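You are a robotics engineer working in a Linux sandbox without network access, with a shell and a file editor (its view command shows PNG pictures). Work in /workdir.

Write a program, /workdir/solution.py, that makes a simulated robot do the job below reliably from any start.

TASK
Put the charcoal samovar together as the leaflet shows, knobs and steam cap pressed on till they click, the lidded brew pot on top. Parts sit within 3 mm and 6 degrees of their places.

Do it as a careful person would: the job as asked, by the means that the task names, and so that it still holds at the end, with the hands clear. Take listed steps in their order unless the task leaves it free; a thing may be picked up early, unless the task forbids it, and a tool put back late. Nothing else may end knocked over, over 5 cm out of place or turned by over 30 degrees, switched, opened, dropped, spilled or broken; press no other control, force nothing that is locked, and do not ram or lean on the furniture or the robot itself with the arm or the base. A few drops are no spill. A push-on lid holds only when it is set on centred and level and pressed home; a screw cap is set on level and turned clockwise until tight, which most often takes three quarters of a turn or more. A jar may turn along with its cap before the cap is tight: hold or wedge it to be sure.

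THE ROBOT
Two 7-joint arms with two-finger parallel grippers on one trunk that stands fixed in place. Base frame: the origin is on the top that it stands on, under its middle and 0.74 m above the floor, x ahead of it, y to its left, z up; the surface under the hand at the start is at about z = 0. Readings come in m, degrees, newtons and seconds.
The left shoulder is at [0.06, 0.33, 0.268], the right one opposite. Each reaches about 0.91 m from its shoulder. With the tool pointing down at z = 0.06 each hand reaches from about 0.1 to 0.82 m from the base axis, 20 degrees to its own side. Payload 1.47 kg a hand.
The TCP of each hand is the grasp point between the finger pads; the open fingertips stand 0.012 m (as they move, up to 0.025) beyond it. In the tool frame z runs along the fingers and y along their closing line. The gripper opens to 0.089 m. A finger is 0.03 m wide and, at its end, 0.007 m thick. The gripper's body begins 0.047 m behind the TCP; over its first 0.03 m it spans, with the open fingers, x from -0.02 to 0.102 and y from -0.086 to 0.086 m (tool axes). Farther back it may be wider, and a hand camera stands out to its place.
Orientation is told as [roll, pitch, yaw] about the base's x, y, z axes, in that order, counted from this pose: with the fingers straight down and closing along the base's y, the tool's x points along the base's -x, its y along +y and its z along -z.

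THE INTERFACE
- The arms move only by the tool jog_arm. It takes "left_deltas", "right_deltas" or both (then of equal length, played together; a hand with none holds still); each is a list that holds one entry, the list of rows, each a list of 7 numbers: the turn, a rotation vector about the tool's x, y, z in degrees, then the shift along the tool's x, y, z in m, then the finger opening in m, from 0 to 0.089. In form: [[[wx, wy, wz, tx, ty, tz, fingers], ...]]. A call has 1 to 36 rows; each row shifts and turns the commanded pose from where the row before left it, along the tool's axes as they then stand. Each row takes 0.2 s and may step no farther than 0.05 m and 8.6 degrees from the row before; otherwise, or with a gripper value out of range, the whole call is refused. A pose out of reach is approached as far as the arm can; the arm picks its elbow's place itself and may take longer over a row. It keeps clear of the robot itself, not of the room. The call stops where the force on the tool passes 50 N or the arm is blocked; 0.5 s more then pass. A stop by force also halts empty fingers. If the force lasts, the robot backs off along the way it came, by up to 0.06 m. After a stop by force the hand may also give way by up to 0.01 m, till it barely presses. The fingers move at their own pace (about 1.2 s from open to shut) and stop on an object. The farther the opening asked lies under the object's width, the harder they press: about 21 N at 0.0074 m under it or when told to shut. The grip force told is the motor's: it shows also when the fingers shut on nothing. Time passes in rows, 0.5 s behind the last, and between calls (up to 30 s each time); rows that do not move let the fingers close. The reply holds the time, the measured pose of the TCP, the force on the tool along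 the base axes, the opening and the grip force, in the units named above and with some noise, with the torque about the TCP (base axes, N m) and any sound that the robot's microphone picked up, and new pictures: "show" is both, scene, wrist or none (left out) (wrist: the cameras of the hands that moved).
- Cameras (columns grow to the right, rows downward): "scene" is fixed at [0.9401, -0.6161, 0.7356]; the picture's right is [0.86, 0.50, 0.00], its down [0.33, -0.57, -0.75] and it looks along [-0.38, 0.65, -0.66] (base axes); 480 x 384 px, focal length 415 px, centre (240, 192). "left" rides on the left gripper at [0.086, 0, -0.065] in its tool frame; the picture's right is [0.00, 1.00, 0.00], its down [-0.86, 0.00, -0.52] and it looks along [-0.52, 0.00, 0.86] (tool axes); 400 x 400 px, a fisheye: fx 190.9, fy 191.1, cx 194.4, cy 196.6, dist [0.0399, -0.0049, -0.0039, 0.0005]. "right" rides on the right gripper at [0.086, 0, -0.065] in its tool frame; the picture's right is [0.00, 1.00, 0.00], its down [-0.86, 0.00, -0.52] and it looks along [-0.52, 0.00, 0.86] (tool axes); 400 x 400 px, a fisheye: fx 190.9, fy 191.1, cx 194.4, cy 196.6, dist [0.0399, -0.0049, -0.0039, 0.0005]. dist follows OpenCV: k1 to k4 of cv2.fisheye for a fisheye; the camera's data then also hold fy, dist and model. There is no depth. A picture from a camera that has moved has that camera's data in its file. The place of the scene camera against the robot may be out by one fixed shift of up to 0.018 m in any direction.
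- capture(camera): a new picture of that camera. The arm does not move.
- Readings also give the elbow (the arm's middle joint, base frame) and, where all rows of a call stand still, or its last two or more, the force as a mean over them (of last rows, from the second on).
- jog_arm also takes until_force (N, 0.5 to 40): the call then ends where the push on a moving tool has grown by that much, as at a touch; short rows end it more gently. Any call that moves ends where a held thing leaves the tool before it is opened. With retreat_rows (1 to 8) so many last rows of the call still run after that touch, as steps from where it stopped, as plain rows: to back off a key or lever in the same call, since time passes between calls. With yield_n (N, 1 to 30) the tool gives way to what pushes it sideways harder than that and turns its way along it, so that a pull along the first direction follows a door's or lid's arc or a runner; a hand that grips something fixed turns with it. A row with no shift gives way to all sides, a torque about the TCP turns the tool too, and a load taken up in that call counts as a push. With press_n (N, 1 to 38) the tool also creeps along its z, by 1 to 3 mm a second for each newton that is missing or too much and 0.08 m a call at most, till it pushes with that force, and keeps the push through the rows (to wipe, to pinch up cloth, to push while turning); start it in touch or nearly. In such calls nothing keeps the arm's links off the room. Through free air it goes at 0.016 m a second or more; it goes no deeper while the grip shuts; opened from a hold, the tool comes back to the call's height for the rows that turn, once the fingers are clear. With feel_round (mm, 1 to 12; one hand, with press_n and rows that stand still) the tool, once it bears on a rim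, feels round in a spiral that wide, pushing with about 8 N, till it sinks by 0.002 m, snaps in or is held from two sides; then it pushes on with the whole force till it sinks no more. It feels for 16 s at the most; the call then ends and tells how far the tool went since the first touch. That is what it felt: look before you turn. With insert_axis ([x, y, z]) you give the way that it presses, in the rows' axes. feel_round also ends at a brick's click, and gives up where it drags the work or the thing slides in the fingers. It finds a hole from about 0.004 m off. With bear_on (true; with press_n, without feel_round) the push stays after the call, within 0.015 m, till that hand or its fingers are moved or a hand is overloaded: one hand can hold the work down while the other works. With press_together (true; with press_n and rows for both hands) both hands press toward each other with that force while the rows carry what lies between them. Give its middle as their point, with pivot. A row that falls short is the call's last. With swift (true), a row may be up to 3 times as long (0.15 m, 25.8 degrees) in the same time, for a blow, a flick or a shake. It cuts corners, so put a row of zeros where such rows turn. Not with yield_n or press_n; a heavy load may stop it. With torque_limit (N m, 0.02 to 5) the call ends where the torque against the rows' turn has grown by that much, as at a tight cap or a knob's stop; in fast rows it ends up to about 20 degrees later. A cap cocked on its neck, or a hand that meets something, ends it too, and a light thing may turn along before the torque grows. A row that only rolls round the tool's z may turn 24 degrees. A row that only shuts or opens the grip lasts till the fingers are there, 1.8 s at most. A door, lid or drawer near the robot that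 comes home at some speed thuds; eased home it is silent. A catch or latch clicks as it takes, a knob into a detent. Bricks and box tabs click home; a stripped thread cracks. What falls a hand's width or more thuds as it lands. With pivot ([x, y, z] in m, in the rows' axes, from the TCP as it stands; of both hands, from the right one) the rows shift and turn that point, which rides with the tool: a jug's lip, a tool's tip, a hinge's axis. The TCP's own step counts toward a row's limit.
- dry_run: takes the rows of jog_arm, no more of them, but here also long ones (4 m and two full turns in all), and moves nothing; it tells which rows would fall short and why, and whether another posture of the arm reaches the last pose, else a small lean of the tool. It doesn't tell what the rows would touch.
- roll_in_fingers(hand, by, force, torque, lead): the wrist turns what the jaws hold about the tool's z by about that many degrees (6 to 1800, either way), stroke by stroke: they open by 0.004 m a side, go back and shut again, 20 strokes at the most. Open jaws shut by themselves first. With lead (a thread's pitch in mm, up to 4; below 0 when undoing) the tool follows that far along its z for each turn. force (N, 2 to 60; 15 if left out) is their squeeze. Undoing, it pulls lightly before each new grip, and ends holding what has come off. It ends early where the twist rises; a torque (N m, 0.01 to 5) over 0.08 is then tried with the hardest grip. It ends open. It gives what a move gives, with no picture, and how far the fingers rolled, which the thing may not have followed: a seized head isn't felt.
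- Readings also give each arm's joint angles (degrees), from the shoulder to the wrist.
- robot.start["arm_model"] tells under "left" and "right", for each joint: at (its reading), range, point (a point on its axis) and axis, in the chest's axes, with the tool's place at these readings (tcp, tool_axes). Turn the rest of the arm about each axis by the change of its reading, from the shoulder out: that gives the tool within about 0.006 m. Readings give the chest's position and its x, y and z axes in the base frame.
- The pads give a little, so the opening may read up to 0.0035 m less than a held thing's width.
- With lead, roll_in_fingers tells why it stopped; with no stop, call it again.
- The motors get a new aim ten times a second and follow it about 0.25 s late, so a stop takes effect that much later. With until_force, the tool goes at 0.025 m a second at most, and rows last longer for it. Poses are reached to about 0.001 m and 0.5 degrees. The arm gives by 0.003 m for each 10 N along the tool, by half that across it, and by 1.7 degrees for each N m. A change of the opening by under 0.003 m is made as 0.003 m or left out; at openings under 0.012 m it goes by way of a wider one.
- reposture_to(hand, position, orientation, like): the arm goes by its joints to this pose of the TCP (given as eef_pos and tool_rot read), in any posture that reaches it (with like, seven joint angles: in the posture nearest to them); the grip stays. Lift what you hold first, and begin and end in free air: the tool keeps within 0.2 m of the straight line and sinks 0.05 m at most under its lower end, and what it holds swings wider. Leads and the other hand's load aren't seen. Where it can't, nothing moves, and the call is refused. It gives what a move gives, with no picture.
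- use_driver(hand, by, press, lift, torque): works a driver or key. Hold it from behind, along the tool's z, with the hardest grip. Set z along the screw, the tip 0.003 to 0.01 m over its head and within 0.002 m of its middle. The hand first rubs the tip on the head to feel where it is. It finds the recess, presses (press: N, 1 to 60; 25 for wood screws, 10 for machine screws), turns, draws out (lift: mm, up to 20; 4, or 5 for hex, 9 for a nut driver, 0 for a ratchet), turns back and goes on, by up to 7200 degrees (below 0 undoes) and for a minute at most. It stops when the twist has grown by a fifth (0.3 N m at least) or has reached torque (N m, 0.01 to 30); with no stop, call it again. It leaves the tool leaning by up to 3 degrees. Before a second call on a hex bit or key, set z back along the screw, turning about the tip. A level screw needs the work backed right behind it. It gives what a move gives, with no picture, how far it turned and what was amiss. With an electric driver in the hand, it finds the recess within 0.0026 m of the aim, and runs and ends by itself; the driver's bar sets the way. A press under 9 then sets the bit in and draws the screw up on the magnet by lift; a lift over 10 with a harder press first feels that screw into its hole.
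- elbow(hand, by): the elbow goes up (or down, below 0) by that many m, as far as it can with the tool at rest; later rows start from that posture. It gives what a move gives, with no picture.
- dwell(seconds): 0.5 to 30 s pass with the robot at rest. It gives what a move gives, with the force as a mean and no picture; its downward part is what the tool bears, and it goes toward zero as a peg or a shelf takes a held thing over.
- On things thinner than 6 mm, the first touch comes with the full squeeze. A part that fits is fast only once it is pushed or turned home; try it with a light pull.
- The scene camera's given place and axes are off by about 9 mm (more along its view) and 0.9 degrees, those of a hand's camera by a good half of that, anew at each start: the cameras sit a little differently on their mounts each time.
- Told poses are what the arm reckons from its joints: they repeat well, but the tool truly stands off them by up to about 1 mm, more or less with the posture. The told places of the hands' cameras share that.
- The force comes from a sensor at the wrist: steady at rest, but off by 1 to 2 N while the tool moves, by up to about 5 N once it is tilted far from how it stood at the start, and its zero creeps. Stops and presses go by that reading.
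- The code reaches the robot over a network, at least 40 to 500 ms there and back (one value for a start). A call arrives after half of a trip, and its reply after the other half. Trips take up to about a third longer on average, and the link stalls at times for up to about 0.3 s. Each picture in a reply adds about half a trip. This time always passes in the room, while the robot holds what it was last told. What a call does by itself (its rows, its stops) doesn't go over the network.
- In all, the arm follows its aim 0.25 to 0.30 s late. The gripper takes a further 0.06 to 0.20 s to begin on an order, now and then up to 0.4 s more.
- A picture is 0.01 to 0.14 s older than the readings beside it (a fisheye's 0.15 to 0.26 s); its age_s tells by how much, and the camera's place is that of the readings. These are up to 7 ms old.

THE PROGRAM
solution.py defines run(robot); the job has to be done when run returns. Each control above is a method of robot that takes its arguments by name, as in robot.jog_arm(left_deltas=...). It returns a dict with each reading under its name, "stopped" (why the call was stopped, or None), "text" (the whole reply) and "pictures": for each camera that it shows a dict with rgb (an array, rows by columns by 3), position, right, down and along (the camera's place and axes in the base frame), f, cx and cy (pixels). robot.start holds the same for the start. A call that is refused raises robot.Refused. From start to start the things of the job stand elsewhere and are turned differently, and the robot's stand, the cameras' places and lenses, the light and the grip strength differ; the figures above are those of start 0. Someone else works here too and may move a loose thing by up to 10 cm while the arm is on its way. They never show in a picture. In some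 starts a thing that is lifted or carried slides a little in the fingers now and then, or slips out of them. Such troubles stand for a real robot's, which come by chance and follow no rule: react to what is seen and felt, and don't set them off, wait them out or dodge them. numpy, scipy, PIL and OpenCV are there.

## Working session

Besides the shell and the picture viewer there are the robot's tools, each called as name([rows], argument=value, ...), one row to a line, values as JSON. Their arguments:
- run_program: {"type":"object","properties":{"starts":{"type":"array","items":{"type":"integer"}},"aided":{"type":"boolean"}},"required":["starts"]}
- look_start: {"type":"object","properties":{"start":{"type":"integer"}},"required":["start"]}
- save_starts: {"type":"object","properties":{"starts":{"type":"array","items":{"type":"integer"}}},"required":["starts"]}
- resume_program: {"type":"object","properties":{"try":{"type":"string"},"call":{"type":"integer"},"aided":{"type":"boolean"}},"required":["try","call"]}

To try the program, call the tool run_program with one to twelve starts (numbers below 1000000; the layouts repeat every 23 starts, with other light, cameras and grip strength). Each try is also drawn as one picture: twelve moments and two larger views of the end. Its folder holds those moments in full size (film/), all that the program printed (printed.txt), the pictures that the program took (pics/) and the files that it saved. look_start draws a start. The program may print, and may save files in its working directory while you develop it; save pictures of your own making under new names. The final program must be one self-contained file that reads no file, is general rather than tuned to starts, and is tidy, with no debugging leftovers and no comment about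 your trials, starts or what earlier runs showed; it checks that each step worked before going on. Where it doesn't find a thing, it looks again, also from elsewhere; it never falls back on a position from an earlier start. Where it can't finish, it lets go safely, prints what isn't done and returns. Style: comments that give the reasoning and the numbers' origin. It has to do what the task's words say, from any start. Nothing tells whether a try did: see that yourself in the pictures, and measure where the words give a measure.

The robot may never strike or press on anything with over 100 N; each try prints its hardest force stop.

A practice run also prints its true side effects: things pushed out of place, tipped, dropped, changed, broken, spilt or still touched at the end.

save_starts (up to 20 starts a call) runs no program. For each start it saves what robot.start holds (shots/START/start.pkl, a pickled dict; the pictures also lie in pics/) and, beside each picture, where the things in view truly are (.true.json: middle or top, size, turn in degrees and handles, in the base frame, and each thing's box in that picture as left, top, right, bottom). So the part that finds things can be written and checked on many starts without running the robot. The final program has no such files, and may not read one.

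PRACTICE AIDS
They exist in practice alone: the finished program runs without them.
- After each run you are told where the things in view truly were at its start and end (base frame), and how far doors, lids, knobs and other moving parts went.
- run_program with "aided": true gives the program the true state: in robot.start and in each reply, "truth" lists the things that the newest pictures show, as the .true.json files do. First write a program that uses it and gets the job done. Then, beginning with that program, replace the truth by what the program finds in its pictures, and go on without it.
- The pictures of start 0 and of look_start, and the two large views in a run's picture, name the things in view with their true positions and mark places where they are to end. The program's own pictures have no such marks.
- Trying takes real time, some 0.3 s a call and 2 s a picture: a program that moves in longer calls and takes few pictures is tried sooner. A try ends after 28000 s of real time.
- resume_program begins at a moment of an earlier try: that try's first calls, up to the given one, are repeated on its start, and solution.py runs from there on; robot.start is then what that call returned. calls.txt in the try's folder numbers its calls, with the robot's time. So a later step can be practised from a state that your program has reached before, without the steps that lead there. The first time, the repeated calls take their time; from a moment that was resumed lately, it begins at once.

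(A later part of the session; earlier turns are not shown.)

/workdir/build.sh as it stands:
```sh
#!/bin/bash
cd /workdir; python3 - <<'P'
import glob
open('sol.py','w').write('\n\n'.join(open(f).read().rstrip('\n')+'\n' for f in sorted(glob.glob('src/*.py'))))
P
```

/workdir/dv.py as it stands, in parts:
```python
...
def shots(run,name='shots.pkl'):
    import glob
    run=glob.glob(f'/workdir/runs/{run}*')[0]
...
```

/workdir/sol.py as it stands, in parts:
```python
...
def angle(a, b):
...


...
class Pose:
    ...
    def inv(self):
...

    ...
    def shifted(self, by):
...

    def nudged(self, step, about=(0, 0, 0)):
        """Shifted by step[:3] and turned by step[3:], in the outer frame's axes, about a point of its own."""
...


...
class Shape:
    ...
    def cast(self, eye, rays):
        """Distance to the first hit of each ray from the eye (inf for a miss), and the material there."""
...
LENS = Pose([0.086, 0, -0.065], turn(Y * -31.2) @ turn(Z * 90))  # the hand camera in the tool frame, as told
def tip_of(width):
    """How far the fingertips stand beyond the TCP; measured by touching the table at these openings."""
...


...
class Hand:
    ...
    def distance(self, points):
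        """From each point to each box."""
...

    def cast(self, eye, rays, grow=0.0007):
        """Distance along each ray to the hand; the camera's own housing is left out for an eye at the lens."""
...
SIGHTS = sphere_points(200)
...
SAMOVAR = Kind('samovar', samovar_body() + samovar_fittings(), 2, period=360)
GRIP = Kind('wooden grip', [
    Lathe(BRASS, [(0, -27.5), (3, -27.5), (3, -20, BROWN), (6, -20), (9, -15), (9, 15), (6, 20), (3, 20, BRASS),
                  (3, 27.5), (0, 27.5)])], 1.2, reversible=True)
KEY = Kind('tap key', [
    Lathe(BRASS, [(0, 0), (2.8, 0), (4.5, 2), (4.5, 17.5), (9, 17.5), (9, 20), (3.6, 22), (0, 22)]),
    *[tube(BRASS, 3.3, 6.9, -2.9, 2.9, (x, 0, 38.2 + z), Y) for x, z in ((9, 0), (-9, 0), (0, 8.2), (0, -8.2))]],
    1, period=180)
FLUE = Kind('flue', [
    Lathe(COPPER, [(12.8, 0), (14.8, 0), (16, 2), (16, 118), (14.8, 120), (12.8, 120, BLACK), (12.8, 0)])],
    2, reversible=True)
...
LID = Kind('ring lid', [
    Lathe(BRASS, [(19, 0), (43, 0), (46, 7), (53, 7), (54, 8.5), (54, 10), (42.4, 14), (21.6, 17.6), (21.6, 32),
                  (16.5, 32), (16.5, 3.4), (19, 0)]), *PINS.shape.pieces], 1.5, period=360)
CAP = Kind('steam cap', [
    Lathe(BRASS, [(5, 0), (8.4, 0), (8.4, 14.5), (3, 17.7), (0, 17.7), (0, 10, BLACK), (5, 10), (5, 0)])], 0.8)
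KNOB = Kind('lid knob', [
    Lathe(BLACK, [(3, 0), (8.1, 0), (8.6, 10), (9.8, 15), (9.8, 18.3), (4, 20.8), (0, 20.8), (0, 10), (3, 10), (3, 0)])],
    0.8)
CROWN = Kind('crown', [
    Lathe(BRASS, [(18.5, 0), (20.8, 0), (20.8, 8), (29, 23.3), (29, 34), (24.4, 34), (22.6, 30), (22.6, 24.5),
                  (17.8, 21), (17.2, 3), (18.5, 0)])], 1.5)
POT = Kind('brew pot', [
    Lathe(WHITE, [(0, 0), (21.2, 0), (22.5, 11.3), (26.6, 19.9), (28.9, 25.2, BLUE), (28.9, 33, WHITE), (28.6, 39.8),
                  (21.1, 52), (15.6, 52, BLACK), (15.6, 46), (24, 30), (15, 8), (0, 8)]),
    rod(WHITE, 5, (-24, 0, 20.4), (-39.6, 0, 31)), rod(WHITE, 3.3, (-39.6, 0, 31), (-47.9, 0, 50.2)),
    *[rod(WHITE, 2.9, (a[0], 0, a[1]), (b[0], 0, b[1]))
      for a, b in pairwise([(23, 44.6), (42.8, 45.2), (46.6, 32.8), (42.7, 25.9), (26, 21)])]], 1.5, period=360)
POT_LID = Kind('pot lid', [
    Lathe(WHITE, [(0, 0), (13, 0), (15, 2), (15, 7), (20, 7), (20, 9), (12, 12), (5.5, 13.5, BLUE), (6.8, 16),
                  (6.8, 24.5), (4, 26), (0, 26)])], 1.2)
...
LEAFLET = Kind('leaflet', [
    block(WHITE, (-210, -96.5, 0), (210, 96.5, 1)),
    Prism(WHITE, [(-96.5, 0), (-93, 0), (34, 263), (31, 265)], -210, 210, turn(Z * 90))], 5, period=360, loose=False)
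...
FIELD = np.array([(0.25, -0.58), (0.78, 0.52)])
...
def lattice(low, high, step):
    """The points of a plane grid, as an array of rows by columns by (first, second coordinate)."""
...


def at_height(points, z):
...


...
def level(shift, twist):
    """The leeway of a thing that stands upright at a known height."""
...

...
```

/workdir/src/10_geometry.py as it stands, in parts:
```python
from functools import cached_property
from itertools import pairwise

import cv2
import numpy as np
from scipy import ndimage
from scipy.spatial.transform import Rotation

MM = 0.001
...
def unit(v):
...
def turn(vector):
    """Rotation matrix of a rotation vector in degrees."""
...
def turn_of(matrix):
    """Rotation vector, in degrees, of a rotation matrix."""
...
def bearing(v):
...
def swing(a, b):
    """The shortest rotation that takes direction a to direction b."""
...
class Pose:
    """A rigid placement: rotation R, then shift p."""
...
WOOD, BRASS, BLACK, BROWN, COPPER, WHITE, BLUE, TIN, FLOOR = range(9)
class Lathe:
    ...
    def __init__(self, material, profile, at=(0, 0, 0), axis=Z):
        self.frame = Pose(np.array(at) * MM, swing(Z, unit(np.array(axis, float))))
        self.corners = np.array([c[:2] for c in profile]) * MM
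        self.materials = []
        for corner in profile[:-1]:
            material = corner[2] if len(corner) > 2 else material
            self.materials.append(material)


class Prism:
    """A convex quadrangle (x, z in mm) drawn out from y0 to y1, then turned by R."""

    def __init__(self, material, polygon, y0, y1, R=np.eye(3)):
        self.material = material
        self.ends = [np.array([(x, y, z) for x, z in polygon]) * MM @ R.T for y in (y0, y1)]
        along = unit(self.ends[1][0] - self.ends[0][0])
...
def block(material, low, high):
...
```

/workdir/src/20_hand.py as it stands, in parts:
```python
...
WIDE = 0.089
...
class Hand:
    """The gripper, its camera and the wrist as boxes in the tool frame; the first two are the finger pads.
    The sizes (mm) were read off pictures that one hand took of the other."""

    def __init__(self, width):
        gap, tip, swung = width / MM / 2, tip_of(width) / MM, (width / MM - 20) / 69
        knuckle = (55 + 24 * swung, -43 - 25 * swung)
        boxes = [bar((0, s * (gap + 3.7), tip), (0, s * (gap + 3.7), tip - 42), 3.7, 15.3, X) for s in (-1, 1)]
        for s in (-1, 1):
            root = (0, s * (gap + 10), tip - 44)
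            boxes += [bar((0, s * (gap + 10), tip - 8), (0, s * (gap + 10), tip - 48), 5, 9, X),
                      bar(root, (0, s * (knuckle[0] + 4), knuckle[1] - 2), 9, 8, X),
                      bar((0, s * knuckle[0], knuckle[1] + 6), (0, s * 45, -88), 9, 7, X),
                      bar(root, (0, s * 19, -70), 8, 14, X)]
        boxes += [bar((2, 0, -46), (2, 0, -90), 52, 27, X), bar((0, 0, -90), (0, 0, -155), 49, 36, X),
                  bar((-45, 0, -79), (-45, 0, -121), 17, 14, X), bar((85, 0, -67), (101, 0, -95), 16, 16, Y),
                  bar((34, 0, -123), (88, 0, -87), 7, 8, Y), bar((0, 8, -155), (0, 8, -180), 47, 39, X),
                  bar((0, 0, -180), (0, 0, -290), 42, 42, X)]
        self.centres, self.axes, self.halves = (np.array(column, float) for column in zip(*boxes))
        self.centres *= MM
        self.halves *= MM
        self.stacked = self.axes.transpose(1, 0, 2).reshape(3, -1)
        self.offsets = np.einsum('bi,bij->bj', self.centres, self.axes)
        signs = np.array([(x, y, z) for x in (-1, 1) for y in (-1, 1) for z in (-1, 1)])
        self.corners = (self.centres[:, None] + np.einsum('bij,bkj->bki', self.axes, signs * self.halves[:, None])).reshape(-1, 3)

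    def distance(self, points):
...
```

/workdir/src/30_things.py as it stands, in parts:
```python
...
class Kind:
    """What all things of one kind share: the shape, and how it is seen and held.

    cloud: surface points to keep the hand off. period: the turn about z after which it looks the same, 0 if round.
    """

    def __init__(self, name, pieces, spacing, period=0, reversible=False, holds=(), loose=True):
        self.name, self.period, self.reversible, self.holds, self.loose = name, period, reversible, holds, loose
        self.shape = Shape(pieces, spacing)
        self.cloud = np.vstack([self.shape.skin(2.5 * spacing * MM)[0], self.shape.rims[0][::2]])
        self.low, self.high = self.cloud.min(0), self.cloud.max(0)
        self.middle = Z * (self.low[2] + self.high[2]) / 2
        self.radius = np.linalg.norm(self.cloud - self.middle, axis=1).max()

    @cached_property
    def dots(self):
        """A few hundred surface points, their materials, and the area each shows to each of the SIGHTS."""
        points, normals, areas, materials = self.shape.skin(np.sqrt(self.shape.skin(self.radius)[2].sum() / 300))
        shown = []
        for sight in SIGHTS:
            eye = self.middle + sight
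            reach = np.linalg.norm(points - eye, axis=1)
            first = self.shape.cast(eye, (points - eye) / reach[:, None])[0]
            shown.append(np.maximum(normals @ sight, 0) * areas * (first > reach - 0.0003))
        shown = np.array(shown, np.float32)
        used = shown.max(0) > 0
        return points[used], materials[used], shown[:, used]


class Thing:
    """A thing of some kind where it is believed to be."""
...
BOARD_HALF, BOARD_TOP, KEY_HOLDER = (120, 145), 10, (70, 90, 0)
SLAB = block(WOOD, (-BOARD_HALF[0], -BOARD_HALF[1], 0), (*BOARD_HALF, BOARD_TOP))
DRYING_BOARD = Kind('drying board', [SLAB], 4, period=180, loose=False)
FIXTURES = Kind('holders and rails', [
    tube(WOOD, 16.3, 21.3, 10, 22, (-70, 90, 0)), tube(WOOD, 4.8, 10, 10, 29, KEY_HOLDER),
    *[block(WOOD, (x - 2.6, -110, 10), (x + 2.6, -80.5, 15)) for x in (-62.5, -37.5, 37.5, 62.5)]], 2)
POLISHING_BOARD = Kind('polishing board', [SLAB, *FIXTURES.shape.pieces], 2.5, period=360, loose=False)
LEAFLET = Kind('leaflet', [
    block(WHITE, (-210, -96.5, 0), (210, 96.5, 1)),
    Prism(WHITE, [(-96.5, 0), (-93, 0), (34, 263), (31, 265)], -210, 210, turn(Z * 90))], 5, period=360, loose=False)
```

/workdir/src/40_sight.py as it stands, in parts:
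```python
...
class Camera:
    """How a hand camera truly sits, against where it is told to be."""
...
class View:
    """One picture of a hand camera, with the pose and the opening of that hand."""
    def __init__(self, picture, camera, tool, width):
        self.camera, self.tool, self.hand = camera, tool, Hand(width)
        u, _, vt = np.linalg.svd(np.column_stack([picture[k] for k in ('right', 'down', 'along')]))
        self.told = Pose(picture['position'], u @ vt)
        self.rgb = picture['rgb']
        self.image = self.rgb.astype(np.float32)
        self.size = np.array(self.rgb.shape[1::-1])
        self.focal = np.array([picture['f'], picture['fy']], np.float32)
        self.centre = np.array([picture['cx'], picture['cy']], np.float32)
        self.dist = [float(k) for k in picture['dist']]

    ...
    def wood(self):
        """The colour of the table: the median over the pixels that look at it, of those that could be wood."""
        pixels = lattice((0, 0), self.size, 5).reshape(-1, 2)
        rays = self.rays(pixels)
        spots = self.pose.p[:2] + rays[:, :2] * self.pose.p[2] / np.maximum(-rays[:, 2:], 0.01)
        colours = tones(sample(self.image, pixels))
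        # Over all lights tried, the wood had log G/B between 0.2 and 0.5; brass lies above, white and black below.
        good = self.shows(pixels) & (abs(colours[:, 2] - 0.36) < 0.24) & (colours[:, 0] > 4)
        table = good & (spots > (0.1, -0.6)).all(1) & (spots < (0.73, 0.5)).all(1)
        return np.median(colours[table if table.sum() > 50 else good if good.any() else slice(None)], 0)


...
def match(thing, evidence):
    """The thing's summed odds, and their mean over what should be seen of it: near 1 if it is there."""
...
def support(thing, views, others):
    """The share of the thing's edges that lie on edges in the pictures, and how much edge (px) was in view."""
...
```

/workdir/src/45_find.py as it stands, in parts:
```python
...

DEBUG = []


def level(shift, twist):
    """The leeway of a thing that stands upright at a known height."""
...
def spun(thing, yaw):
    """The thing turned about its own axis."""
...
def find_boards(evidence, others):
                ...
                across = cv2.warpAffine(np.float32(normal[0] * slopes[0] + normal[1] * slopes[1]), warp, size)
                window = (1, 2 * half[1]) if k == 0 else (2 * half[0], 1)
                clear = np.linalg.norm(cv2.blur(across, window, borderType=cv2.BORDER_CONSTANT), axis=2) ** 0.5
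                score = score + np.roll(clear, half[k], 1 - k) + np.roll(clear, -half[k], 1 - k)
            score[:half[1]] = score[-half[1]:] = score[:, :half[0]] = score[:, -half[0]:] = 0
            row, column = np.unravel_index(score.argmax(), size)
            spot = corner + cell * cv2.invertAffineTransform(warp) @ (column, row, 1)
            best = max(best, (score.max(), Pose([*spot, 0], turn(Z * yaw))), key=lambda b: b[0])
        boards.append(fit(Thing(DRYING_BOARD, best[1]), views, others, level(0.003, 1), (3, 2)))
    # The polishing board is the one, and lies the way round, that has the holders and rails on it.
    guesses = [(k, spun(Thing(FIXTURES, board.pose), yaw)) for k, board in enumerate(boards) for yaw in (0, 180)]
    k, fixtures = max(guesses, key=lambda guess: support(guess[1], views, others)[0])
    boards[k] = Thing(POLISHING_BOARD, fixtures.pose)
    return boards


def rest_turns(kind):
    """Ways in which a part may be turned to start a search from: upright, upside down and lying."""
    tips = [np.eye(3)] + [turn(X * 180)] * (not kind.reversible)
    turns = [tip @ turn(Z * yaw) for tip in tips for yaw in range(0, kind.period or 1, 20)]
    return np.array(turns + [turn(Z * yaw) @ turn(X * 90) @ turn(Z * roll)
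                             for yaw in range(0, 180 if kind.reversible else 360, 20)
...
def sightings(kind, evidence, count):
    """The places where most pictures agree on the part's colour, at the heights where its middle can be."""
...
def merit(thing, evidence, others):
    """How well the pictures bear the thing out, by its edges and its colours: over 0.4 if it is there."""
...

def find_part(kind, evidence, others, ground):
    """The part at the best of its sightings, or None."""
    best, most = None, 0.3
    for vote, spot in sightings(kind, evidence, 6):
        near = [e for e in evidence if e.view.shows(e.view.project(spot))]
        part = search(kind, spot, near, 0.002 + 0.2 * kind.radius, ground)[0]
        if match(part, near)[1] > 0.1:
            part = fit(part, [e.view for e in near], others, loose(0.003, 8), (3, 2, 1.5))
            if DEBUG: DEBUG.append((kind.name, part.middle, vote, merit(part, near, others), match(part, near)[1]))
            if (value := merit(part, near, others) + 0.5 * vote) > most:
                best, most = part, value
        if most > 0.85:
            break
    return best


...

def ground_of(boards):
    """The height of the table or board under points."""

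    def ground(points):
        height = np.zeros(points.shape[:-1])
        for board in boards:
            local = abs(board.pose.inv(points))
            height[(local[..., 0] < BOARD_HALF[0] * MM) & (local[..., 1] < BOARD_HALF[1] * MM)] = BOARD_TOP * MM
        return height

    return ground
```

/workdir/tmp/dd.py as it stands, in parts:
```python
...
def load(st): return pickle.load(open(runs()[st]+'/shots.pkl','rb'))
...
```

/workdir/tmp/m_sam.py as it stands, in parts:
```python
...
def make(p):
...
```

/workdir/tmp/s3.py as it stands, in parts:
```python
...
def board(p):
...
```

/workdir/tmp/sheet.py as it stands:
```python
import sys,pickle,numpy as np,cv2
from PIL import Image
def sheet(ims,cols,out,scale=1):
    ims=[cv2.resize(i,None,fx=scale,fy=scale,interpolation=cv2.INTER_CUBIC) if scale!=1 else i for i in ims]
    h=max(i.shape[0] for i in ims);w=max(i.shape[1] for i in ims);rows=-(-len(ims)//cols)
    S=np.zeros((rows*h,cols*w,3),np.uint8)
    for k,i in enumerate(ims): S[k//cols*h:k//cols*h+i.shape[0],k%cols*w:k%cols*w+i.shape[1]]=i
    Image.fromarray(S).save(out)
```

```bash
cd /workdir; cp -r src tmp/src_v0; python3 - <<'P'
import re
def sub(f,a,b,n=1):
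    s=open(f).read(); assert a in s,(f,a); open(f,'w').write(s.replace(a,b) if n==0 else s.replace(a,b,n))
sub('src/10_geometry.py','''from functools import cached_property
from itertools import pairwise
''','''from collections import namedtuple
from copy import copy
from functools import cache, cached_property
from itertools import pairwise, product
''')
sub('src/10_geometry.py','from scipy import ndimage\n','from scipy import ndimage\nfrom scipy.spatial import KDTree\n')
sub('src/10_geometry.py','''            self.materials.append(material)


class Prism''','''            self.materials.append(material)

    def moved(self, pose):
        lathe = copy(self)
        lathe.frame = pose @ self.frame
        return lathe


class Prism''')
f='src/30_things.py'
sub(f,'''    """What all things of one kind share: the shape, and how it is seen and held.

    cloud: surface points to keep the hand off. period: the turn about z after which it looks the same, 0 if round.
    """

    def __init__(self, name, pieces, spacing, period=0, reversible=False, holds=(), loose=True):
        self.name, self.period, self.reversible, self.holds, self.loose = name, period, reversible, holds, loose
''','''    """What all things of one kind share. period: the turn about z after which it looks the same, 0 if round.
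    reversible: it looks the same end over end. cloud: surface points to keep the hand off."""

    def __init__(self, name, pieces, spacing, period=0, reversible=False):
        self.name, self.period, self.reversible = name, period, reversible
''')
sub(f,'''SLAB = block(WOOD, (-BOARD_HALF[0], -BOARD_HALF[1], 0), (*BOARD_HALF, BOARD_TOP))
DRYING_BOARD = Kind('drying board', [SLAB], 4, period=180, loose=False)
''','''BOARD = Kind('board', [block(WOOD, (-BOARD_HALF[0], -BOARD_HALF[1], 0), (*BOARD_HALF, BOARD_TOP))], 3, period=180)
BOARD.cloud = BOARD.shape.rims[0]  # its top counts as ground
''')
sub(f,'''POLISHING_BOARD = Kind('polishing board', [SLAB, *FIXTURES.shape.pieces], 2.5, period=360, loose=False)
''','')
sub(f,', 5, period=360, loose=False)',', 5, period=360)')
f='src/45_find.py'
sub(f,'DEBUG = []\n\n\n','')
sub(f,"            if DEBUG: DEBUG.append((kind.name, part.middle, vote, merit(part, near, others), match(part, near)[1]))\n",'')
sub(f,'Thing(DRYING_BOARD, best[1])','Thing(BOARD, best[1])')
sub(f,'''    # The polishing board is the one, and lies the way round, that has the holders and rails on it.
    guesses = [(k, spun(Thing(FIXTURES, board.pose), yaw)) for k, board in enumerate(boards) for yaw in (0, 180)]
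    k, fixtures = max(guesses, key=lambda guess: support(guess[1], views, others)[0])
    boards[k] = Thing(POLISHING_BOARD, fixtures.pose)
    return boards
''','''    return boards


def find_fixtures(boards, views, others):
    """The holders and rails are on one of the boards, one way round or the other."""
    guesses = [spun(Thing(FIXTURES, board.pose), yaw) for board in boards for yaw in (0, 180)]
    return max(guesses, key=lambda guess: support(guess, views, others)[0])
''')
sub(f,'''def find_part(kind, evidence, others, ground):
    """The part at the best of its sightings, or None."""
    best, most = None, 0.3
    for vote, spot in sightings(kind, evidence, 6):
''','''def find_part(kind, evidence, others, ground, ruled_out):
    """The part at the best of its sightings, or None."""
    best, most = None, 0.3
    for vote, spot in sightings(kind, evidence, 6 + len(ruled_out)):
        if any(np.linalg.norm((spot - other)[:2]) < 0.012 for other in ruled_out):
            continue
''')
s=open(f).read(); s=s[:s.index('def ground_of')].rstrip()+'\n'; open(f,'w').write(s)
sub('src/40_sight.py','# Over all lights tried, the wood had log G/B between','# Under any light the wood has log G/B between')
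sub('src/40_sight.py','camera, tool, Hand(width)','camera, tool, hand_at(round(width, 4))')
f='src/20_hand.py'
sub(f,'''    The sizes (mm) were read off pictures that one hand took of the other."""

    def __init__(self, width):
''','''    The sizes (mm) were read off pictures that one hand took of the other. A load adds the box round it."""

    def __init__(self, width, load=None):
''')
sub(f,'''        self.centres, self.axes, self.halves =''','''        if load:
            low, high = load.kind.low, load.kind.high
            boxes.append((load.pose((low + high) / 2) / MM, load.pose.R, (high - low) / 2 / MM))
        self.centres, self.axes, self.halves =''')
sub(f,'''        signs = np.array([(x, y, z) for x in (-1, 1) for y in (-1, 1) for z in (-1, 1)])
        self.corners = (self.centres[:, None] + np.einsum('bij,bkj->bki', self.axes, signs * self.halves[:, None])).reshape(-1, 3)
''','''        arms = np.array(list(product((-1, 1), repeat=3))) * self.halves[:, None]
        self.corners = (self.centres[:, None] + np.einsum('bij,bkj->bki', self.axes, arms)).reshape(-1, 3)
        self.low, self.high = self.corners.min(0), self.corners.max(0)
''')
open(f,'a').write('\n\nhand_at = cache(Hand)\n')
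P
cat > src/50_arm.py <<'E'
# ---------------------------------------------------------------- the arms

DOWN = np.diag([-1.0, 1.0, -1.0])  # the tool's axes at roll = pitch = yaw = 0


class Trouble(Exception):
    """A step did not go as it should."""


class Chain:
    """Kinematics of one arm, from the joint axes that the robot tells."""

    def __init__(self, model, chest):
        self.at = np.array(model['at'])
        self.points = chest(model['point'])
        self.axes = unit(np.array(model['axis'])) @ chest.R.T
        u, _, vt = np.linalg.svd(np.array(model['tool_axes']).T)
        self.tool = chest @ Pose(model['tcp'], u @ vt)
        self.shoulder = self.points[0]
        self.side = np.sign(self.shoulder[1])

    def forward(self, joints):
        """The tool's pose, and a point and the direction of each joint axis."""
        R, p, points, axes = np.eye(3), np.zeros(3), [], []
        for point, axis, change in zip(self.points, self.axes, joints - self.at):
            points.append(R @ point + p)
            axes.append(R @ axis)
            R = R @ turn(axis * change)
            p = points[-1] - R @ point
        return Pose(p, R) @ self.tool, np.array(points), np.array(axes)

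    def solve(self, pose):
        """Joint angles for the pose with the elbow straight up (third joint at 0), or None."""
        wrist = pose.p - 0.247 * pose.axis - self.shoulder
        if np.linalg.norm(wrist) > 0.72:  # the links from the shoulder to the wrist, laid end to end
            return None
        yaw = bearing((swing(pose.axis, -Z) @ pose.R @ DOWN)[:, 0])
        joints = np.array([-self.side * bearing(wrist), 20, 0, 100, 0, 60,
                           self.side * ((yaw - bearing(wrist)) % 360 - 180)])
        used = [0, 1, 3, 4, 5, 6]
        for _ in range(12):
            tool, points, axes = self.forward(joints)
            error = np.concatenate([pose.p - tool.p, 0.3 * cv2.Rodrigues(pose.R @ tool.R.T)[0].ravel()])
            if np.linalg.norm(error) < 0.0005:
                joints[6] = (joints[6] + 180) % 360 - 180
                return joints
            slope = np.hstack([np.cross(axes, tool.p - points), 0.3 * axes])[used]
            step = np.degrees(np.linalg.solve(slope @ slope.T + 2e-5 * np.eye(6), slope @ error))
            joints[used] += step * min(1, 25 / np.abs(step).max())
        return None


class Link:
    """The robot, its newest readings and the number of clicks that it has heard."""

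    def __init__(self, robot):
        self.robot, self.reading, self.clicks = robot, robot.start, 0

    def call(self, tool, **arguments):
        """Tells why the call was stopped, or None."""
        try:
            self.reading = getattr(self.robot, tool)(**arguments)
        except self.robot.Refused as refusal:
            raise Trouble(f'{tool} was refused: {refusal}') from refusal
        self.clicks += any(line.startswith('heard') and ('snap' in line or 'click' in line)
                           for line in self.reading['text'].splitlines())
        return self.reading['stopped']


class Arm:
    """One hand, its camera and the moves that it can make. load is the held part, in the tool frame."""

    def __init__(self, link, name):
        self.link, self.name, self.camera = link, name, Camera()
        start = link.reading
        self.chain = Chain(start['arm_model'][name], Pose(start['chest position'], np.array(start['chest axes']).T))
        self.opening, self.load, self.load_width = WIDE, None, 0

    def read(self, key):
        return np.array(self.link.reading[f'{self.name}_{key}'])

    @property
    def pose(self):
        R = Rotation.from_euler('xyz', self.read('tool_rot'), degrees=True).as_matrix()
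        return Pose(self.read('eef_pos'), R @ DOWN)

    @property
    def width(self):
        return float(self.read('grip_width'))

    @property
    def gripping(self):
        """The pads give by up to 3.5 mm; fingers that have closed farther have lost the part."""
        return self.width > self.load_width - 0.0035

    def look(self):
        picture = self.link.robot.capture(camera=self.name)['pictures'][self.name]
        return View(picture, self.camera, self.pose, self.width)

    def jog(self, steps, **options):
        """Play rows of turn and shift with the present opening; tells why they were stopped, or None."""
        rows = [[*map(float, step), float(self.opening)] for step in steps]
        return self.link.call('jog_arm', **{f'{self.name}_deltas': [rows]}, **options)

    def set_opening(self, opening):
        """A row that only moves the fingers lasts till they are there."""
        if opening != self.opening:
            self.opening = opening
            self.jog([np.zeros(6)])

    def check(self, stopped, goal):
        """A move must end at its goal with the load in the hand; one that is out of reach ends without a word."""
        if self.load and not self.gripping:
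            raise Trouble(f'the {self.load.kind.name} slipped out of the fingers')
        if stopped:
            raise Trouble(f'the {self.name} arm was stopped: {stopped}')
        if goal and np.linalg.norm(self.pose.p - goal.p) > 0.005:
            raise Trouble(f'the {self.name} arm fell short')

    def move(self, goal, step=0.03, touch=None):
        """Go straight to the goal, a step (m) a row. With touch, stop at that force (N), and tell if it came."""
        start = self.pose
        twist, shift = turn_of(start.R.T @ goal.R), goal.p - start.p
        n = int(max(np.linalg.norm(shift) / step, np.linalg.norm(twist) / 5)) + 1
        steps = [np.r_[twist / n, shift / n @ start.R @ turn(twist * k / n)] for k in range(n)] + [np.zeros(6)]
        for first in range(0, n, 35):
            stopped = self.jog(steps[first:first + 35 + (first + 35 >= n)], **{'until_force': touch} if touch else {})
            touched = bool(touch and stopped and 'as was asked' in stopped)
            self.check(not touched and stopped, not touched and first + 35 >= n and goal)
            if touched:
                return True
        return False

    def settle(self, goal):
        """A move ends up to 1.7 mm off; a second and third bring the tool within half a millimetre."""
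        for _ in range(3):
            if np.linalg.norm(self.pose.p - goal.p) > 0.0004 or np.linalg.norm(turn_of(self.pose.R.T @ goal.R)) > 0.4:
                self.move(goal, 0.01)

    def swing_to(self, goal, joints):
        """Go by the joints. Unlike a jog, which lets the elbow wander sideways, this keeps it up."""
        orientation = Rotation.from_matrix(goal.R @ DOWN).as_euler('xyz', degrees=True)
        self.check(self.link.call('reposture_to', hand=self.name, position=goal.p.tolist(),
                                  orientation=orientation.tolist(), like=joints.tolist()), goal)
E
grep -rh "stopped" runs/010_start11/calls.txt | head -3; head -30 runs/010_start11/calls.txt | cut -c1-200; ./py -c "
from dv import *
S=shots('010')
seen=set()
for t,h,r,l in S:
    if l['stopped'] and l['stopped'] not in seen: seen.add(l['stopped']); print(t,l['stopped'])
print(S[-1][3].keys())
for t,h,r,l in S:
    if 'heard' in l['text']: print([k for k in l.keys() if 'heard' in k], l.get('heard'))
S=shots('009')
for t,h,r,l in S:
    if l['stopped'] and l['stopped'][:40] not in seen: seen.add(l['stopped'][:40]); print(t,l['stopped'])
"
```

```text
1 5.9 s jog_arm
2 11.7 s jog_arm
3 17.6 s jog_arm
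4 17.8 s capture
5 23.2 s jog_arm
6 23.5 s capture
7 28.7 s jog_arm
8 28.9 s capture
9 37.1 s jog_arm
10 38.1 s jog_arm
11 38.3 s capture
12 45.5 s jog_arm
13 52.6 s jog_arm
14 53.0 s capture
15 61.3 s jog_arm
16 62.3 s jog_arm
17 62.6 s capture
18 68.4 s jog_arm
19 68.7 s capture
20 73.8 s jog_arm
21 74.1 s capture
22 79.9 s jog_arm
23 85.2 s jog_arm
24 87.4 s jog_arm
25 88.7 s jog_arm
26 90.5 s jog_arm
27 90.8 s capture
28 92.7 s jog_arm
29 93.0 s capture
30 94.7 s jog_arm
touch wooden grip stopped in row 11 (right hand): the force on the tool changed by as much as was asked; the commanded pose now lies on the row's line, as far along as the tool got
around wooden grip stopped in row 4 (right hand): the force on the tool passed its limit at 56 N (the readings are from after the stop); the commanded pose is now the measured one
touch wooden grip stopped in row 4 (right hand): the force on the tool changed by as much as was asked; the commanded pose now lies on the row's line, as far along as the tool got
touch tap key stopped in row 13 (right hand): the force on the tool changed by as much as was asked; the commanded pose now lies on the row's line, as far along as the tool got
touch copper flue stopped in row 17 (right hand): the force on the tool changed by as much as was asked; the commanded pose now lies on the row's line, as far along as the tool got
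touch ring lid stopped in row 28 (left hand): the force on the tool changed by as much as was asked; the commanded pose now lies on the row's line, as far along as the tool got
touch black lid knob stopped in row 10 (right hand): the force on the tool changed by as much as was asked; the commanded pose now lies on the row's line, as far along as the tool got
touch samovar crown stopped in row 13 (left hand): the force on the tool changed by as much as was asked; the commanded pose now lies on the row's line, as far along as the tool got
touch little brew pot stopped in row 11 (left hand): the force on the tool changed by as much as was asked; the commanded pose now lies on the row's line, as far along as the tool got
touch brew pot lid stopped in row 10 (left hand): the force on the tool changed by as much as was asked; the commanded pose now lies on the row's line, as far along as the tool got
dict_keys(['stopped', 'text', 't', 'left_eef_pos', 'left_tool_rot', 'left_ft_force', 'left_wrist_torque', 'left_grip_width', 'left_gripper_force', 'left_joint angles', 'left_elbow', 'right_eef_pos', 'right_tool_rot', 'right_ft_force', 'right_wrist_torque', 'right_grip_width', 'right_gripper_force', 'right_joint angles', 'right_elbow', "right joints allow a turn about the tool's z of", 'chest position', 'chest axes', 'stops so far', 'truth', 'pictures'])
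['heard'] snap
held wooden grip stopped in row 4 (right hand): the held thing left the tool; the commanded pose is now the measured one
touch wooden grip stopped in row 5 (right hand): the force on the tool changed by as much as was asked; the commanded pose now lies on the row's line, as far along as the tool got
felt wooden grip stopped in row 7 (right hand): it sank and bears again, or is held from two sides; the commanded pose is now the measured one
touch tap key stopped in row 6 (right hand): the force on the tool changed by as much as was asked; the commanded pose now lies on the row's line, as far along as the tool got
touch ring lid stopped in row 5 (left hand): the force on the tool changed by as much as was asked; the commanded pose now lies on the row's line, as far along as the tool got
felt ring lid stopped in row 7 (left hand): it sank and bears again, or is held from two sides; the commanded pose is now the measured one
touch steam cap stopped in row 8 (right hand): the force on the tool changed by as much as was asked; the commanded pose now lies on the row's line, as far along as the tool got
touch black lid knob stopped in row 7 (right hand): the force on the tool changed by as much as was asked; the commanded pose now lies on the row's line, as far along as the tool got
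touch black lid knob stopped in row 12 (right hand): the force on the tool changed by as much as was asked; the commanded pose now lies on the row's line, as far along as the tool got
touch samovar crown stopped in row 16 (left hand): the force on the tool changed by as much as was asked; the commanded pose now lies on the row's line, as far along as the tool got
```

```bash
cd /workdir; python3 - <<'P'
def sub(f,a,b):
    s=open(f).read(); assert a in s,(f,a); open(f,'w').write(s.replace(a,b,1))
sub('src/50_arm.py','''        self.clicks += any(line.startswith('heard') and ('snap' in line or 'click' in line)
                           for line in self.reading['text'].splitlines())
''','''        self.clicks += any(sound in str(self.reading.get('heard')) for sound in ('snap', 'click'))
''')
P
cat > src/55_scene.py <<'E'
# ---------------------------------------------------------------- what is known of the table

class Scene:
    """The things as they are believed to lie. Parts are loose, placed on the samovar, or in a hand and in no list."""

    def __init__(self):
        self.samovar = self.leaflet = self.fixtures = None
        self.boards, self.loose, self.placed = [], [], []
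        self.whole = SAMOVAR

    def things(self, *but):
        known = [self.samovar, self.leaflet, self.fixtures, *self.boards, *self.loose, *self.placed]
        return [thing for thing in known if thing and thing not in but]

    @property
    def assembly(self):
        """The samovar and what is on it, as one thing."""
        return Thing(self.whole, self.samovar.pose)

    def set_placed(self, parts):
        self.placed = parts
        pieces = [piece.moved(self.samovar.pose.inv @ part.pose) for part in parts for piece in part.kind.shape.pieces]
        self.whole = Kind(SAMOVAR.name, SAMOVAR.shape.pieces + pieces, 2, period=360)

    def move_samovar(self, pose):
        change = pose @ self.samovar.pose.inv
        for thing in [self.samovar] + self.placed:
            thing.pose = change @ thing.pose

    def ground(self, points):
        """The height of the table or board under points."""
        height = np.zeros(points.shape[:-1])
        for board in self.boards:
            local = abs(board.pose.inv(points))
            height[(local[..., 0] < BOARD_HALF[0] * MM) & (local[..., 1] < BOARD_HALF[1] * MM)] = BOARD_TOP * MM
        return height

    def floor(self, points):
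        """How low a hand may go. Before the things are found, it stays over the samovar's 0.15 m and, near the
        robot, over the leaflet's 0.265 m. Later it keeps over the tea glasses that stand beyond the left board."""
        if not self.boards:
            return np.where(points[..., 0] < FIELD[0, 0] + 0.02, 0.275, 0.155)
        beyond = points[..., 1] > max(board.pose.p[1] for board in self.boards) + 0.26
        return np.where(beyond, 0.11, self.ground(points))

    def space(self, *but):
        return Space(self.things(*but), self.floor)


class Space:
    """The room that some things and the floor leave for a hand and its arm."""

    EASY = 0.008  # more room than this round the hand is no gain

    def __init__(self, things, floor):
        self.floor, self.strains = floor, {}
        self.points = np.vstack([np.zeros((0, 3))] + [thing.cloud for thing in things])
        # The leaflet is found to within a centimetre or so, and any touch could shift it.
        self.slack = np.concatenate([[]] + [np.full(len(thing.kind.cloud), 0.015 * (thing.kind is LEAFLET))
                                            for thing in things])
        self.tall = np.flatnonzero(self.points[:, 2] > 0.08)[::5]

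    def height(self, tool, hand):
        """Of the hand's lowest corner over the floor."""
        corners = tool(hand.corners)
        return (corners[:, 2] - self.floor(corners)).min()

    def room(self, tool, hand, shifts=((0, 0, 0),), most=EASY):
        """The narrowest gap between the things and the hand at that pose, shifted in these ways."""
        local, margin = tool.inv(self.points), most + self.slack[:, None]
        for shift in np.array(shifts) @ tool.R:
            near = ((local > hand.low + shift - margin) & (local < hand.high + shift + margin)).all(1)
            if near.any() and most > 0:
                most = min(most, (hand.distance(local[near] - shift).min(1) - self.slack[near]).min())
        return most

    def strain(self, arm, tool):
        """0 for an easy posture, growing towards the limits, inf beyond them. Like poses share one answer."""
        key = arm.name, *np.round(tool.p / 0.01), *np.round(tool.R.ravel() / 0.03)
        if key not in self.strains:
            joints = arm.chain.solve(tool)
            self.strains[key] = np.inf if joints is None else self.posture_strain(arm.chain, joints)
        return self.strains[key]

    def posture_strain(self, chain, joints):
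        """The limits keep off the stretched elbow, the straight wrist (where the arm flips), the ends of the
        joints' ranges, and things that are closer to the links' middle lines than their radius of 55 mm."""
        margins = [joints[3] - 30, 172 - joints[3], joints[5] - 14, 150 - joints[5],
                   110 - abs(joints[4]), 168 - abs(joints[6])]
        for a, b in pairwise(chain.forward(joints)[1][[0, 2, 3, 4, 6]]):
            off = self.points[self.tall] - a
            off -= np.clip(off @ (b - a) / ((b - a) @ (b - a)), 0, 1)[:, None] * (b - a)
            margins.append((np.linalg.norm(off, axis=1) - self.slack[self.tall]).min(initial=1) / MM - 55)
        return np.inf if min(margins) < 0 else (np.maximum(1 - np.array(margins) / 25, 0) ** 2).sum()

    def access(self, tool, width, rise, clearances):
        """The cost of the narrow places for a hand that carries a part straight up or down by rise, and that
        comes or goes along its fingers, opened by one of the clearances; and the best opening."""
        carrying = self.room(tool, hand_at(width), np.arange(0, rise + MM, 0.0125)[:, None] * Z)
        best = np.inf, None
        for k, clearance in enumerate(clearances):
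            opening = min(width + clearance, WIDE)
            room = self.room(tool, hand_at(opening), np.linspace(0, -HOVER, 4)[:, None] * tool.axis, carrying)
            cost = (1 - room / self.EASY) ** 2 + 0.3 * k
            if room > 0.001 and cost < best[0]:
                best = cost, opening
            if room == carrying:
                break
        return best
E
cat > src/60_plan.py <<'E'
# ---------------------------------------------------------------- planning grasps and views
# Costs are in one measure: 1 is about as bad as a joint at its limit or a gap that has all but closed.

HOVER = 0.045  # the open hand stops this far back from a grasp to look
LIFT = 0.025   # a part goes straight up by this much first, which takes the key out of its holder
MOST_LEAN = 62  # at more the gripper's side meets the table

# Where a part can be pinched: the height on its axis and the width there, how far the fingertips should reach past
# that point (all mm), the azimuths of the closing line, and a cost.
AROUND = range(0, 360, 15)
HOLDS = {GRIP: [(0, 18, 7, AROUND, 0)],
         KEY: [(38.2, 5.8, 10, (0, 180), 0), (38.2, 31.8, 7, (90, 270), 0.5)],
         FLUE: [(107, 32, 12, AROUND, 0.2), (13, 32, 12, AROUND, 0.2), (60, 32, 12, AROUND, 0)],
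         LID: [(26, 43.2, 6.5, AROUND, 0)],
         CAP: [(11, 16.8, 6, AROUND, 0), (4, 16.8, 6, AROUND, 0.2)],
         KNOB: [(16.6, 19.6, 7.5, AROUND, 0), (4, 17.2, 5, AROUND, 0.5)],
         CROWN: [(28.6, 58, 8.6, AROUND, 0), (4, 41.6, 5, AROUND, 0.5)],
         POT: [(32, 58, 12, AROUND, 0)],
         POT_LID: [(20, 13.6, 5.5, AROUND, 0), (8, 40, 6, AROUND, 0.5)]}

Grasp = namedtuple('Grasp', 'pose width cost')  # pose: of the tool, in the part's frame
Placing = namedtuple('Placing', 'cost pose opening')  # pose: of the part
Plan = namedtuple('Plan', 'cost arm grasp opening placing')


@cache
def grasps_of(kind):
    """The holds with the hand pitched about the closing line, and with the part in the middle of the pads or near
    a corner of them, which lets a leaning hand come closer to the ground."""
    grasps = []
    for height, width, depth, azimuths, cost in HOLDS[kind]:
        for pitch, side, past in product(range(0, 360, 10), (0, 5, -5, 9.5, -9.5), {depth, 5}):
            R = turn(Y * pitch) @ DOWN
            tool = Pose(Z * height * MM - R @ (side * MM, 0, tip_of(width * MM) - past * MM), R)
            grasps += [Grasp(Pose(R=turn(Z * azimuth)) @ tool, width * MM, cost + (side / 15) ** 2 + 0.05 * (depth - past))
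                       for azimuth in azimuths]
    return grasps


def symmetries(kind, period=None):
    """The turns of a part about its middle that change nothing."""
    return [Pose().nudged(np.r_[0, 0, 0, flip, 0, 0], kind.middle) @ Pose(R=turn(Z * spin))
            for flip in (0, 180)[:1 + kind.reversible] for spin in range(0, 360, period or kind.period or 15)]


def lean_cost(downward, most):
    lean = np.degrees(np.arccos(np.clip(downward, -1, 1)))
    return np.where(lean <= most, (lean / most) ** 2, np.inf)


class Destination:
    """Where a part may be put: in any of the attitudes at any of the level sites, each a pose with a cost."""

    def __init__(self, space, attitudes, sites, most_lean, rise):
        self.space, self.most_lean, self.rise, self.known = space, most_lean, rise, {}
        self.attitudes, self.sites = attitudes, sorted(sites, key=lambda site: site[0])
        self.costs = np.array([cost for cost, _ in attitudes])
        self.ups = np.array([pose.R[2] for _, pose in attitudes])

    def priors(self, axes):
        """The cost of each attitude for a tool that points along these axes of the part."""
        return lean_cost(-axes @ self.ups.T, self.most_lean) + self.costs

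    def visit(self, arm, tool, width):
        """The cost of setting down with the tool at that pose, and the opening to let go with."""
        key = arm.name, width, *np.round(tool.p, 4), *np.round(tool.R.ravel(), 2)
        if key not in self.known:
            # Where a corner of the pads meets the ground first, the part may fall the last few millimetres.
            fall = max(MM - self.space.height(tool, hand_at(width)), 0)
            cost, opening = fall / 0.004 if fall < 0.006 else np.inf, None
            tool = tool.shifted(Z * fall)
            for pose in (tool, tool.shifted(Z * self.rise)):
                if cost < np.inf:
                    cost += self.space.strain(arm, pose) / 2
            if cost < np.inf:
                narrowness, opening = self.space.access(tool, width, self.rise, (0.012, 0.007))
                cost += narrowness
            self.known[key] = cost, opening
        return self.known[key]

    def best(self, arm, grasp, limit=np.inf, now=None):
        """The best placing under the limit for a part in that grasp, or None; near the tool's pose now, if given."""
        priors, best = self.priors(grasp.pose.axis), None
        for k in np.argsort(priors):
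            for site_cost, site in self.sites:
                pose = site @ self.attitudes[k][1]
                cost, tool = priors[k] + site_cost, pose @ grasp.pose
                if cost >= limit - 0.05:
                    break
                if now:
                    cost += np.linalg.norm(turn_of(now.R.T @ tool.R)) / 40 + np.linalg.norm((now.p - tool.p)[:2]) / 0.05
                if cost < limit:
                    more, opening = self.visit(arm, tool, grasp.width)
                    if cost + more < limit:
                        best, limit = Placing(cost + more, pose, opening), cost + more
        return best


def onto(space, kind, pose, rise, most_lean=32):
    """A part's place as a destination. The hand stays near upright, so that the part goes in straight."""
    return Destination(space, [(0, Pose(R=pose.R) @ s) for s in symmetries(kind)], [(0, Pose(pose.p))], most_lean, rise)


def aside(scene, part, arms, tilts, bound_for):
    """A free spot on a board as a destination, for the part tilted in one of these ways (cost, degrees). The spot
    is within easy reach of the arm nearest to where the part is bound for."""
    kind = part.kind
    attitudes = []
    for (cost, tilt), spin in product(tilts, symmetries(kind, 15)):
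        pose = Pose(R=turn(X * tilt)) @ spin
        attitudes.append((cost, pose.shifted(-at_height(pose(kind.middle), pose(kind.cloud)[:, 2].min()))))
    half = np.array(BOARD_HALF) * MM - kind.high[1] - 0.025
    spots = np.vstack([board.pose(at_height(lattice(-half, half, 0.015).reshape(-1, 2), BOARD_TOP * MM))
                       for board in scene.boards])
    taken = np.vstack([thing.cloud for thing in scene.things(part, *scene.boards)])
    room = KDTree(taken[:, :2]).query(spots[:, :2])[0] - kind.radius
    shoulder = min((arm.chain.shoulder for arm in arms), key=lambda s: np.linalg.norm(s - bound_for))
    costs = (np.where(room > 0.008, np.maximum(1 - room / 0.06, 0) ** 2, np.inf)
             + np.linalg.norm((spots - part.middle)[:, :2], axis=1)
             + np.maximum(np.linalg.norm((spots - shoulder)[:, :2], axis=1) - 0.56, 0) / 0.05)
    sites = []
    while len(sites) < 36 and costs.min() < np.inf:
        spot, cost = spots[costs.argmin()], costs.min()
        costs[np.linalg.norm(spots - spot, axis=1) < 0.05] = np.inf
        # An arm leans its hand sideways with the most ease, so the tilt goes across its reach.
        sites += [(cost + abs(yaw) / 100, Pose(spot, turn(Z * (bearing(spot - shoulder) + side + yaw))))
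                  for side in (0, 180) for yaw in (0, 30, -30)]
    return Destination(scene.space(part), attitudes, sites, MOST_LEAN, LIFT)


def plan_move(scene, arms, part, destination):
    """The best arm, grasp and placing to bring the part to the destination, or None."""
    if not part.kind.period and angle(part.pose.axis, Z) % 180 > 1:
        # A round part is counted as turned so that one of its closing lines is level.
        part = spun(part, bearing(part.pose.R[2])) if part not in scene.loose else part
    space, own = scene.space(part), Space([part], scene.floor)
    grasps = grasps_of(part.kind)
    axes = np.array([grasp.pose.axis for grasp in grasps])
    picking = np.array([grasp.cost for grasp in grasps]) + lean_cost(-axes @ part.pose.R[2], MOST_LEAN)
    priors = picking + destination.priors(axes).min(1) + (destination.sites or [(np.inf,)])[0][0]
    best = Plan(np.inf, *[None] * 4)
    for k in np.argsort(priors):
        if priors[k] >= best.cost - 0.15:
            break
        grasp = grasps[k]
        tool = part.pose @ grasp.pose
        if space.height(tool, hand_at(grasp.width)) < 0.0007 or own.room(tool, hand_at(grasp.width + 0.0015)) <= 0:
            continue
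        narrowness = None
        for arm in arms:
            strain = sum(space.strain(arm, pose) for pose in (tool, tool.shifted(-HOVER * tool.axis))) / 2
            if priors[k] + strain >= best.cost:
                continue
            if narrowness is None:
                narrowness, opening = space.access(tool, grasp.width, LIFT, (0.02, 0.011))
                if opening and own.room(tool, hand_at(opening), np.linspace(0, -HOVER, 6)[:, None] * tool.axis) < MM:
                    narrowness = np.inf
            cost = picking[k] + strain + narrowness
            if cost < best.cost and (placing := destination.best(arm, grasp, best.cost - cost)):
                best = Plan(cost + placing.cost, arm, grasp, opening, placing)
    return best if best.arm else None


def viewpoints(scene, arm, target, distance, count, elevations, subject=None):
    """Up to count tool poses from which the camera sees the target from different sides, in an order that turns
    the wrist one way. subject is the thing that is looked at."""
    space, hiders = scene.space(), scene.things(subject)
    outward = np.cross(unit(at_height(target - arm.chain.shoulder, 0)), Z)
    options = []
    for yaw, elevation, farther, lean in product(range(0, 360, 20), elevations, (1, 1.3, 1.7), (0, 15, 30)):
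        direction = turn(Z * yaw) @ turn(Y * elevation) @ -X
        R = turn(outward * lean) @ turn(Z * yaw) @ DOWN
        if angle(R @ LENS.axis, -direction) < 35:
            cost = 2 * (farther - 1) + lean / 40 + abs(elevation - elevations[0]) / 40
            options.append((cost, direction, Pose(target + farther * distance * direction - R @ LENS.p, R)))

    @cache
    def cost_of(k):
        cost, direction, tool = options[k]
        eye, hand = tool(LENS.p), hand_at(WIDE)
        if (space.height(tool, hand) < 0.015 or space.strain(arm, tool) == np.inf or space.room(tool, hand, most=0.015) < 0.015
                or hand.cast(LENS.p, -direction[None] @ tool.R, 0.005)[0] < np.inf):
            return np.inf
        rays = unit(target + 0.008 * SIGHTS[::20] - eye)
        hidden = np.min([np.full(len(rays), 9)] + [thing.cast(eye, rays)[0] for thing in hiders], 0)
        return cost + space.strain(arm, tool) + 3 * np.mean(hidden < np.linalg.norm(target - eye) - 0.02)

    chosen = []
    spacing = min(55, 170 / count)
    for _ in range(count):
        crowding = [sum(4 * max(1 - angle(direction, options[j][1]) / spacing, 0) ** 2 for j in chosen)
                    for _, direction, _ in options]
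        best, least = None, 5
        for k in sorted(range(len(options)), key=lambda k: options[k][0] + crowding[k]):
            if options[k][0] + crowding[k] < least - 0.05 and cost_of(k) + crowding[k] < least:
                best, least = k, cost_of(k) + crowding[k]
        chosen += [] if best is None else [best]
    poses = sorted((options[k][2] for k in set(chosen)), key=lambda tool: arm.chain.solve(tool)[6])
    return poses if arm.read('joint angles')[6] < 0 else poses[::-1]
E
./build.sh; ./py -c "
from dv import *
import pickle
F=pickle.load(open('tmp/found.pkl','rb')); print(F.keys()); print([n for n,p,R in F[2]])
for s in range(23):
    import json
    T={}
    for c in ['scene','left','right']:
        for t in json.load(open(f'shots/{s}/pics/000_{c}.true.json'))['things']: T.setdefault(t['name'],{})[tuple(t['centre'])]=t
    print(s,{n[:6]:len(v) for n,v in T.items() if 'board' in n or n in('wooden grip','black lid knob')},len(T),[ (t['centre'][:2],t['yaw']) for n in T if 'board' in n for t in T[n].values()])
"
```

```text
dict_keys([16, 21, 0, 1, 13, 15, 19, 2, 3, 5, 7, 8])
['samovar', 'leaflet', 'polishing board', 'drying board', 'ring lid', 'flue', 'brew pot', 'crown', 'pot lid', 'tap key', 'wooden grip', 'wooden grip', 'lid knob', 'lid knob', 'steam cap']
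0 {'wooden': 2, 'black ': 2} 11 []
1 {'wooden': 2, 'black ': 2, 'polish': 1, 'drying': 1} 13 [([0.544, -0.316], 91.0), ([0.538, 0.245], 92.0)]
2 {'wooden': 2, 'black ': 2, 'polish': 1} 12 [([0.526, -0.22], 90.0)]
3 {'wooden': 2, 'black ': 2, 'polish': 1, 'drying': 1} 13 [([0.54, -0.315], 90.0), ([0.543, 0.238], 91.0)]
4 {'wooden': 2, 'black ': 2, 'polish': 1, 'drying': 1} 13 [([0.54, -0.215], 90.0), ([0.541, 0.33], 93.0)]
5 {'wooden': 2, 'black ': 2, 'polish': 1, 'drying': 1} 13 [([0.537, -0.232], 92.0), ([0.555, 0.326], 88.0)]
6 {'wooden': 2, 'black ': 2, 'polish': 1, 'drying': 1} 13 [([0.54, -0.315], 90.0), ([0.529, 0.225], 94.0)]
7 {'wooden': 2, 'black ': 2, 'polish': 1, 'drying': 1} 13 [([0.54, -0.315], 90.0), ([0.545, 0.247], 85.0)]
8 {'wooden': 2, 'black ': 2, 'drying': 1, 'polish': 1} 13 [([0.555, 0.283], 89.0), ([0.538, -0.277], 85.0)]
9 {'wooden': 2, 'black ': 2, 'drying': 1} 12 [([0.524, 0.217], 89.0)]
10 {'wooden': 2, 'black ': 2, 'polish': 1, 'drying': 1} 13 [([0.518, -0.38], 91.0), ([0.549, 0.164], 98.0)]
11 {'wooden': 2, 'black ': 2, 'drying': 1, 'polish': 1} 13 [([0.542, 0.316], 88.0), ([0.527, -0.222], 92.0)]
12 {'wooden': 2, 'black ': 2, 'polish': 1} 12 [([0.54, -0.22], 85.0)]
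13 {'wooden': 2, 'black ': 2, 'drying': 1, 'polish': 1} 13 [([0.538, 0.241], 87.0), ([0.539, -0.318], 90.0)]
14 {'wooden': 2, 'black ': 2, 'drying': 1, 'polish': 1} 13 [([0.54, 0.235], 90.0), ([0.55, -0.33], 88.0)]
15 {'wooden': 2, 'black ': 2, 'polish': 1, 'drying': 1} 13 [([0.546, -0.316], 93.0), ([0.54, 0.235], 90.0)]
16 {'wooden': 2, 'black ': 2, 'drying': 1, 'polish': 1} 13 [([0.543, 0.187], 89.0), ([0.562, -0.382], 91.0)]
17 {'wooden': 2, 'black ': 2, 'polish': 1} 12 [([0.546, -0.217], 85.0)]
18 {'wooden': 2, 'black ': 2, 'polish': 1, 'drying': 1} 13 [([0.54, -0.265], 90.0), ([0.5, 0.315], 97.0)]
19 {'wooden': 2, 'black ': 2, 'polish': 1} 12 [([0.543, -0.231], 86.0)]
20 {'wooden': 2, 'black ': 2} 11 []
21 {'wooden': 2, 'black ': 2, 'polish': 1} 12 [([0.572, -0.312], 91.0)]
22 {'wooden': 2, 'black ': 2, 'drying': 1, 'polish': 1} 13 [([0.55, 0.218], 83.0), ([0.54, -0.315], 90.0)]
```

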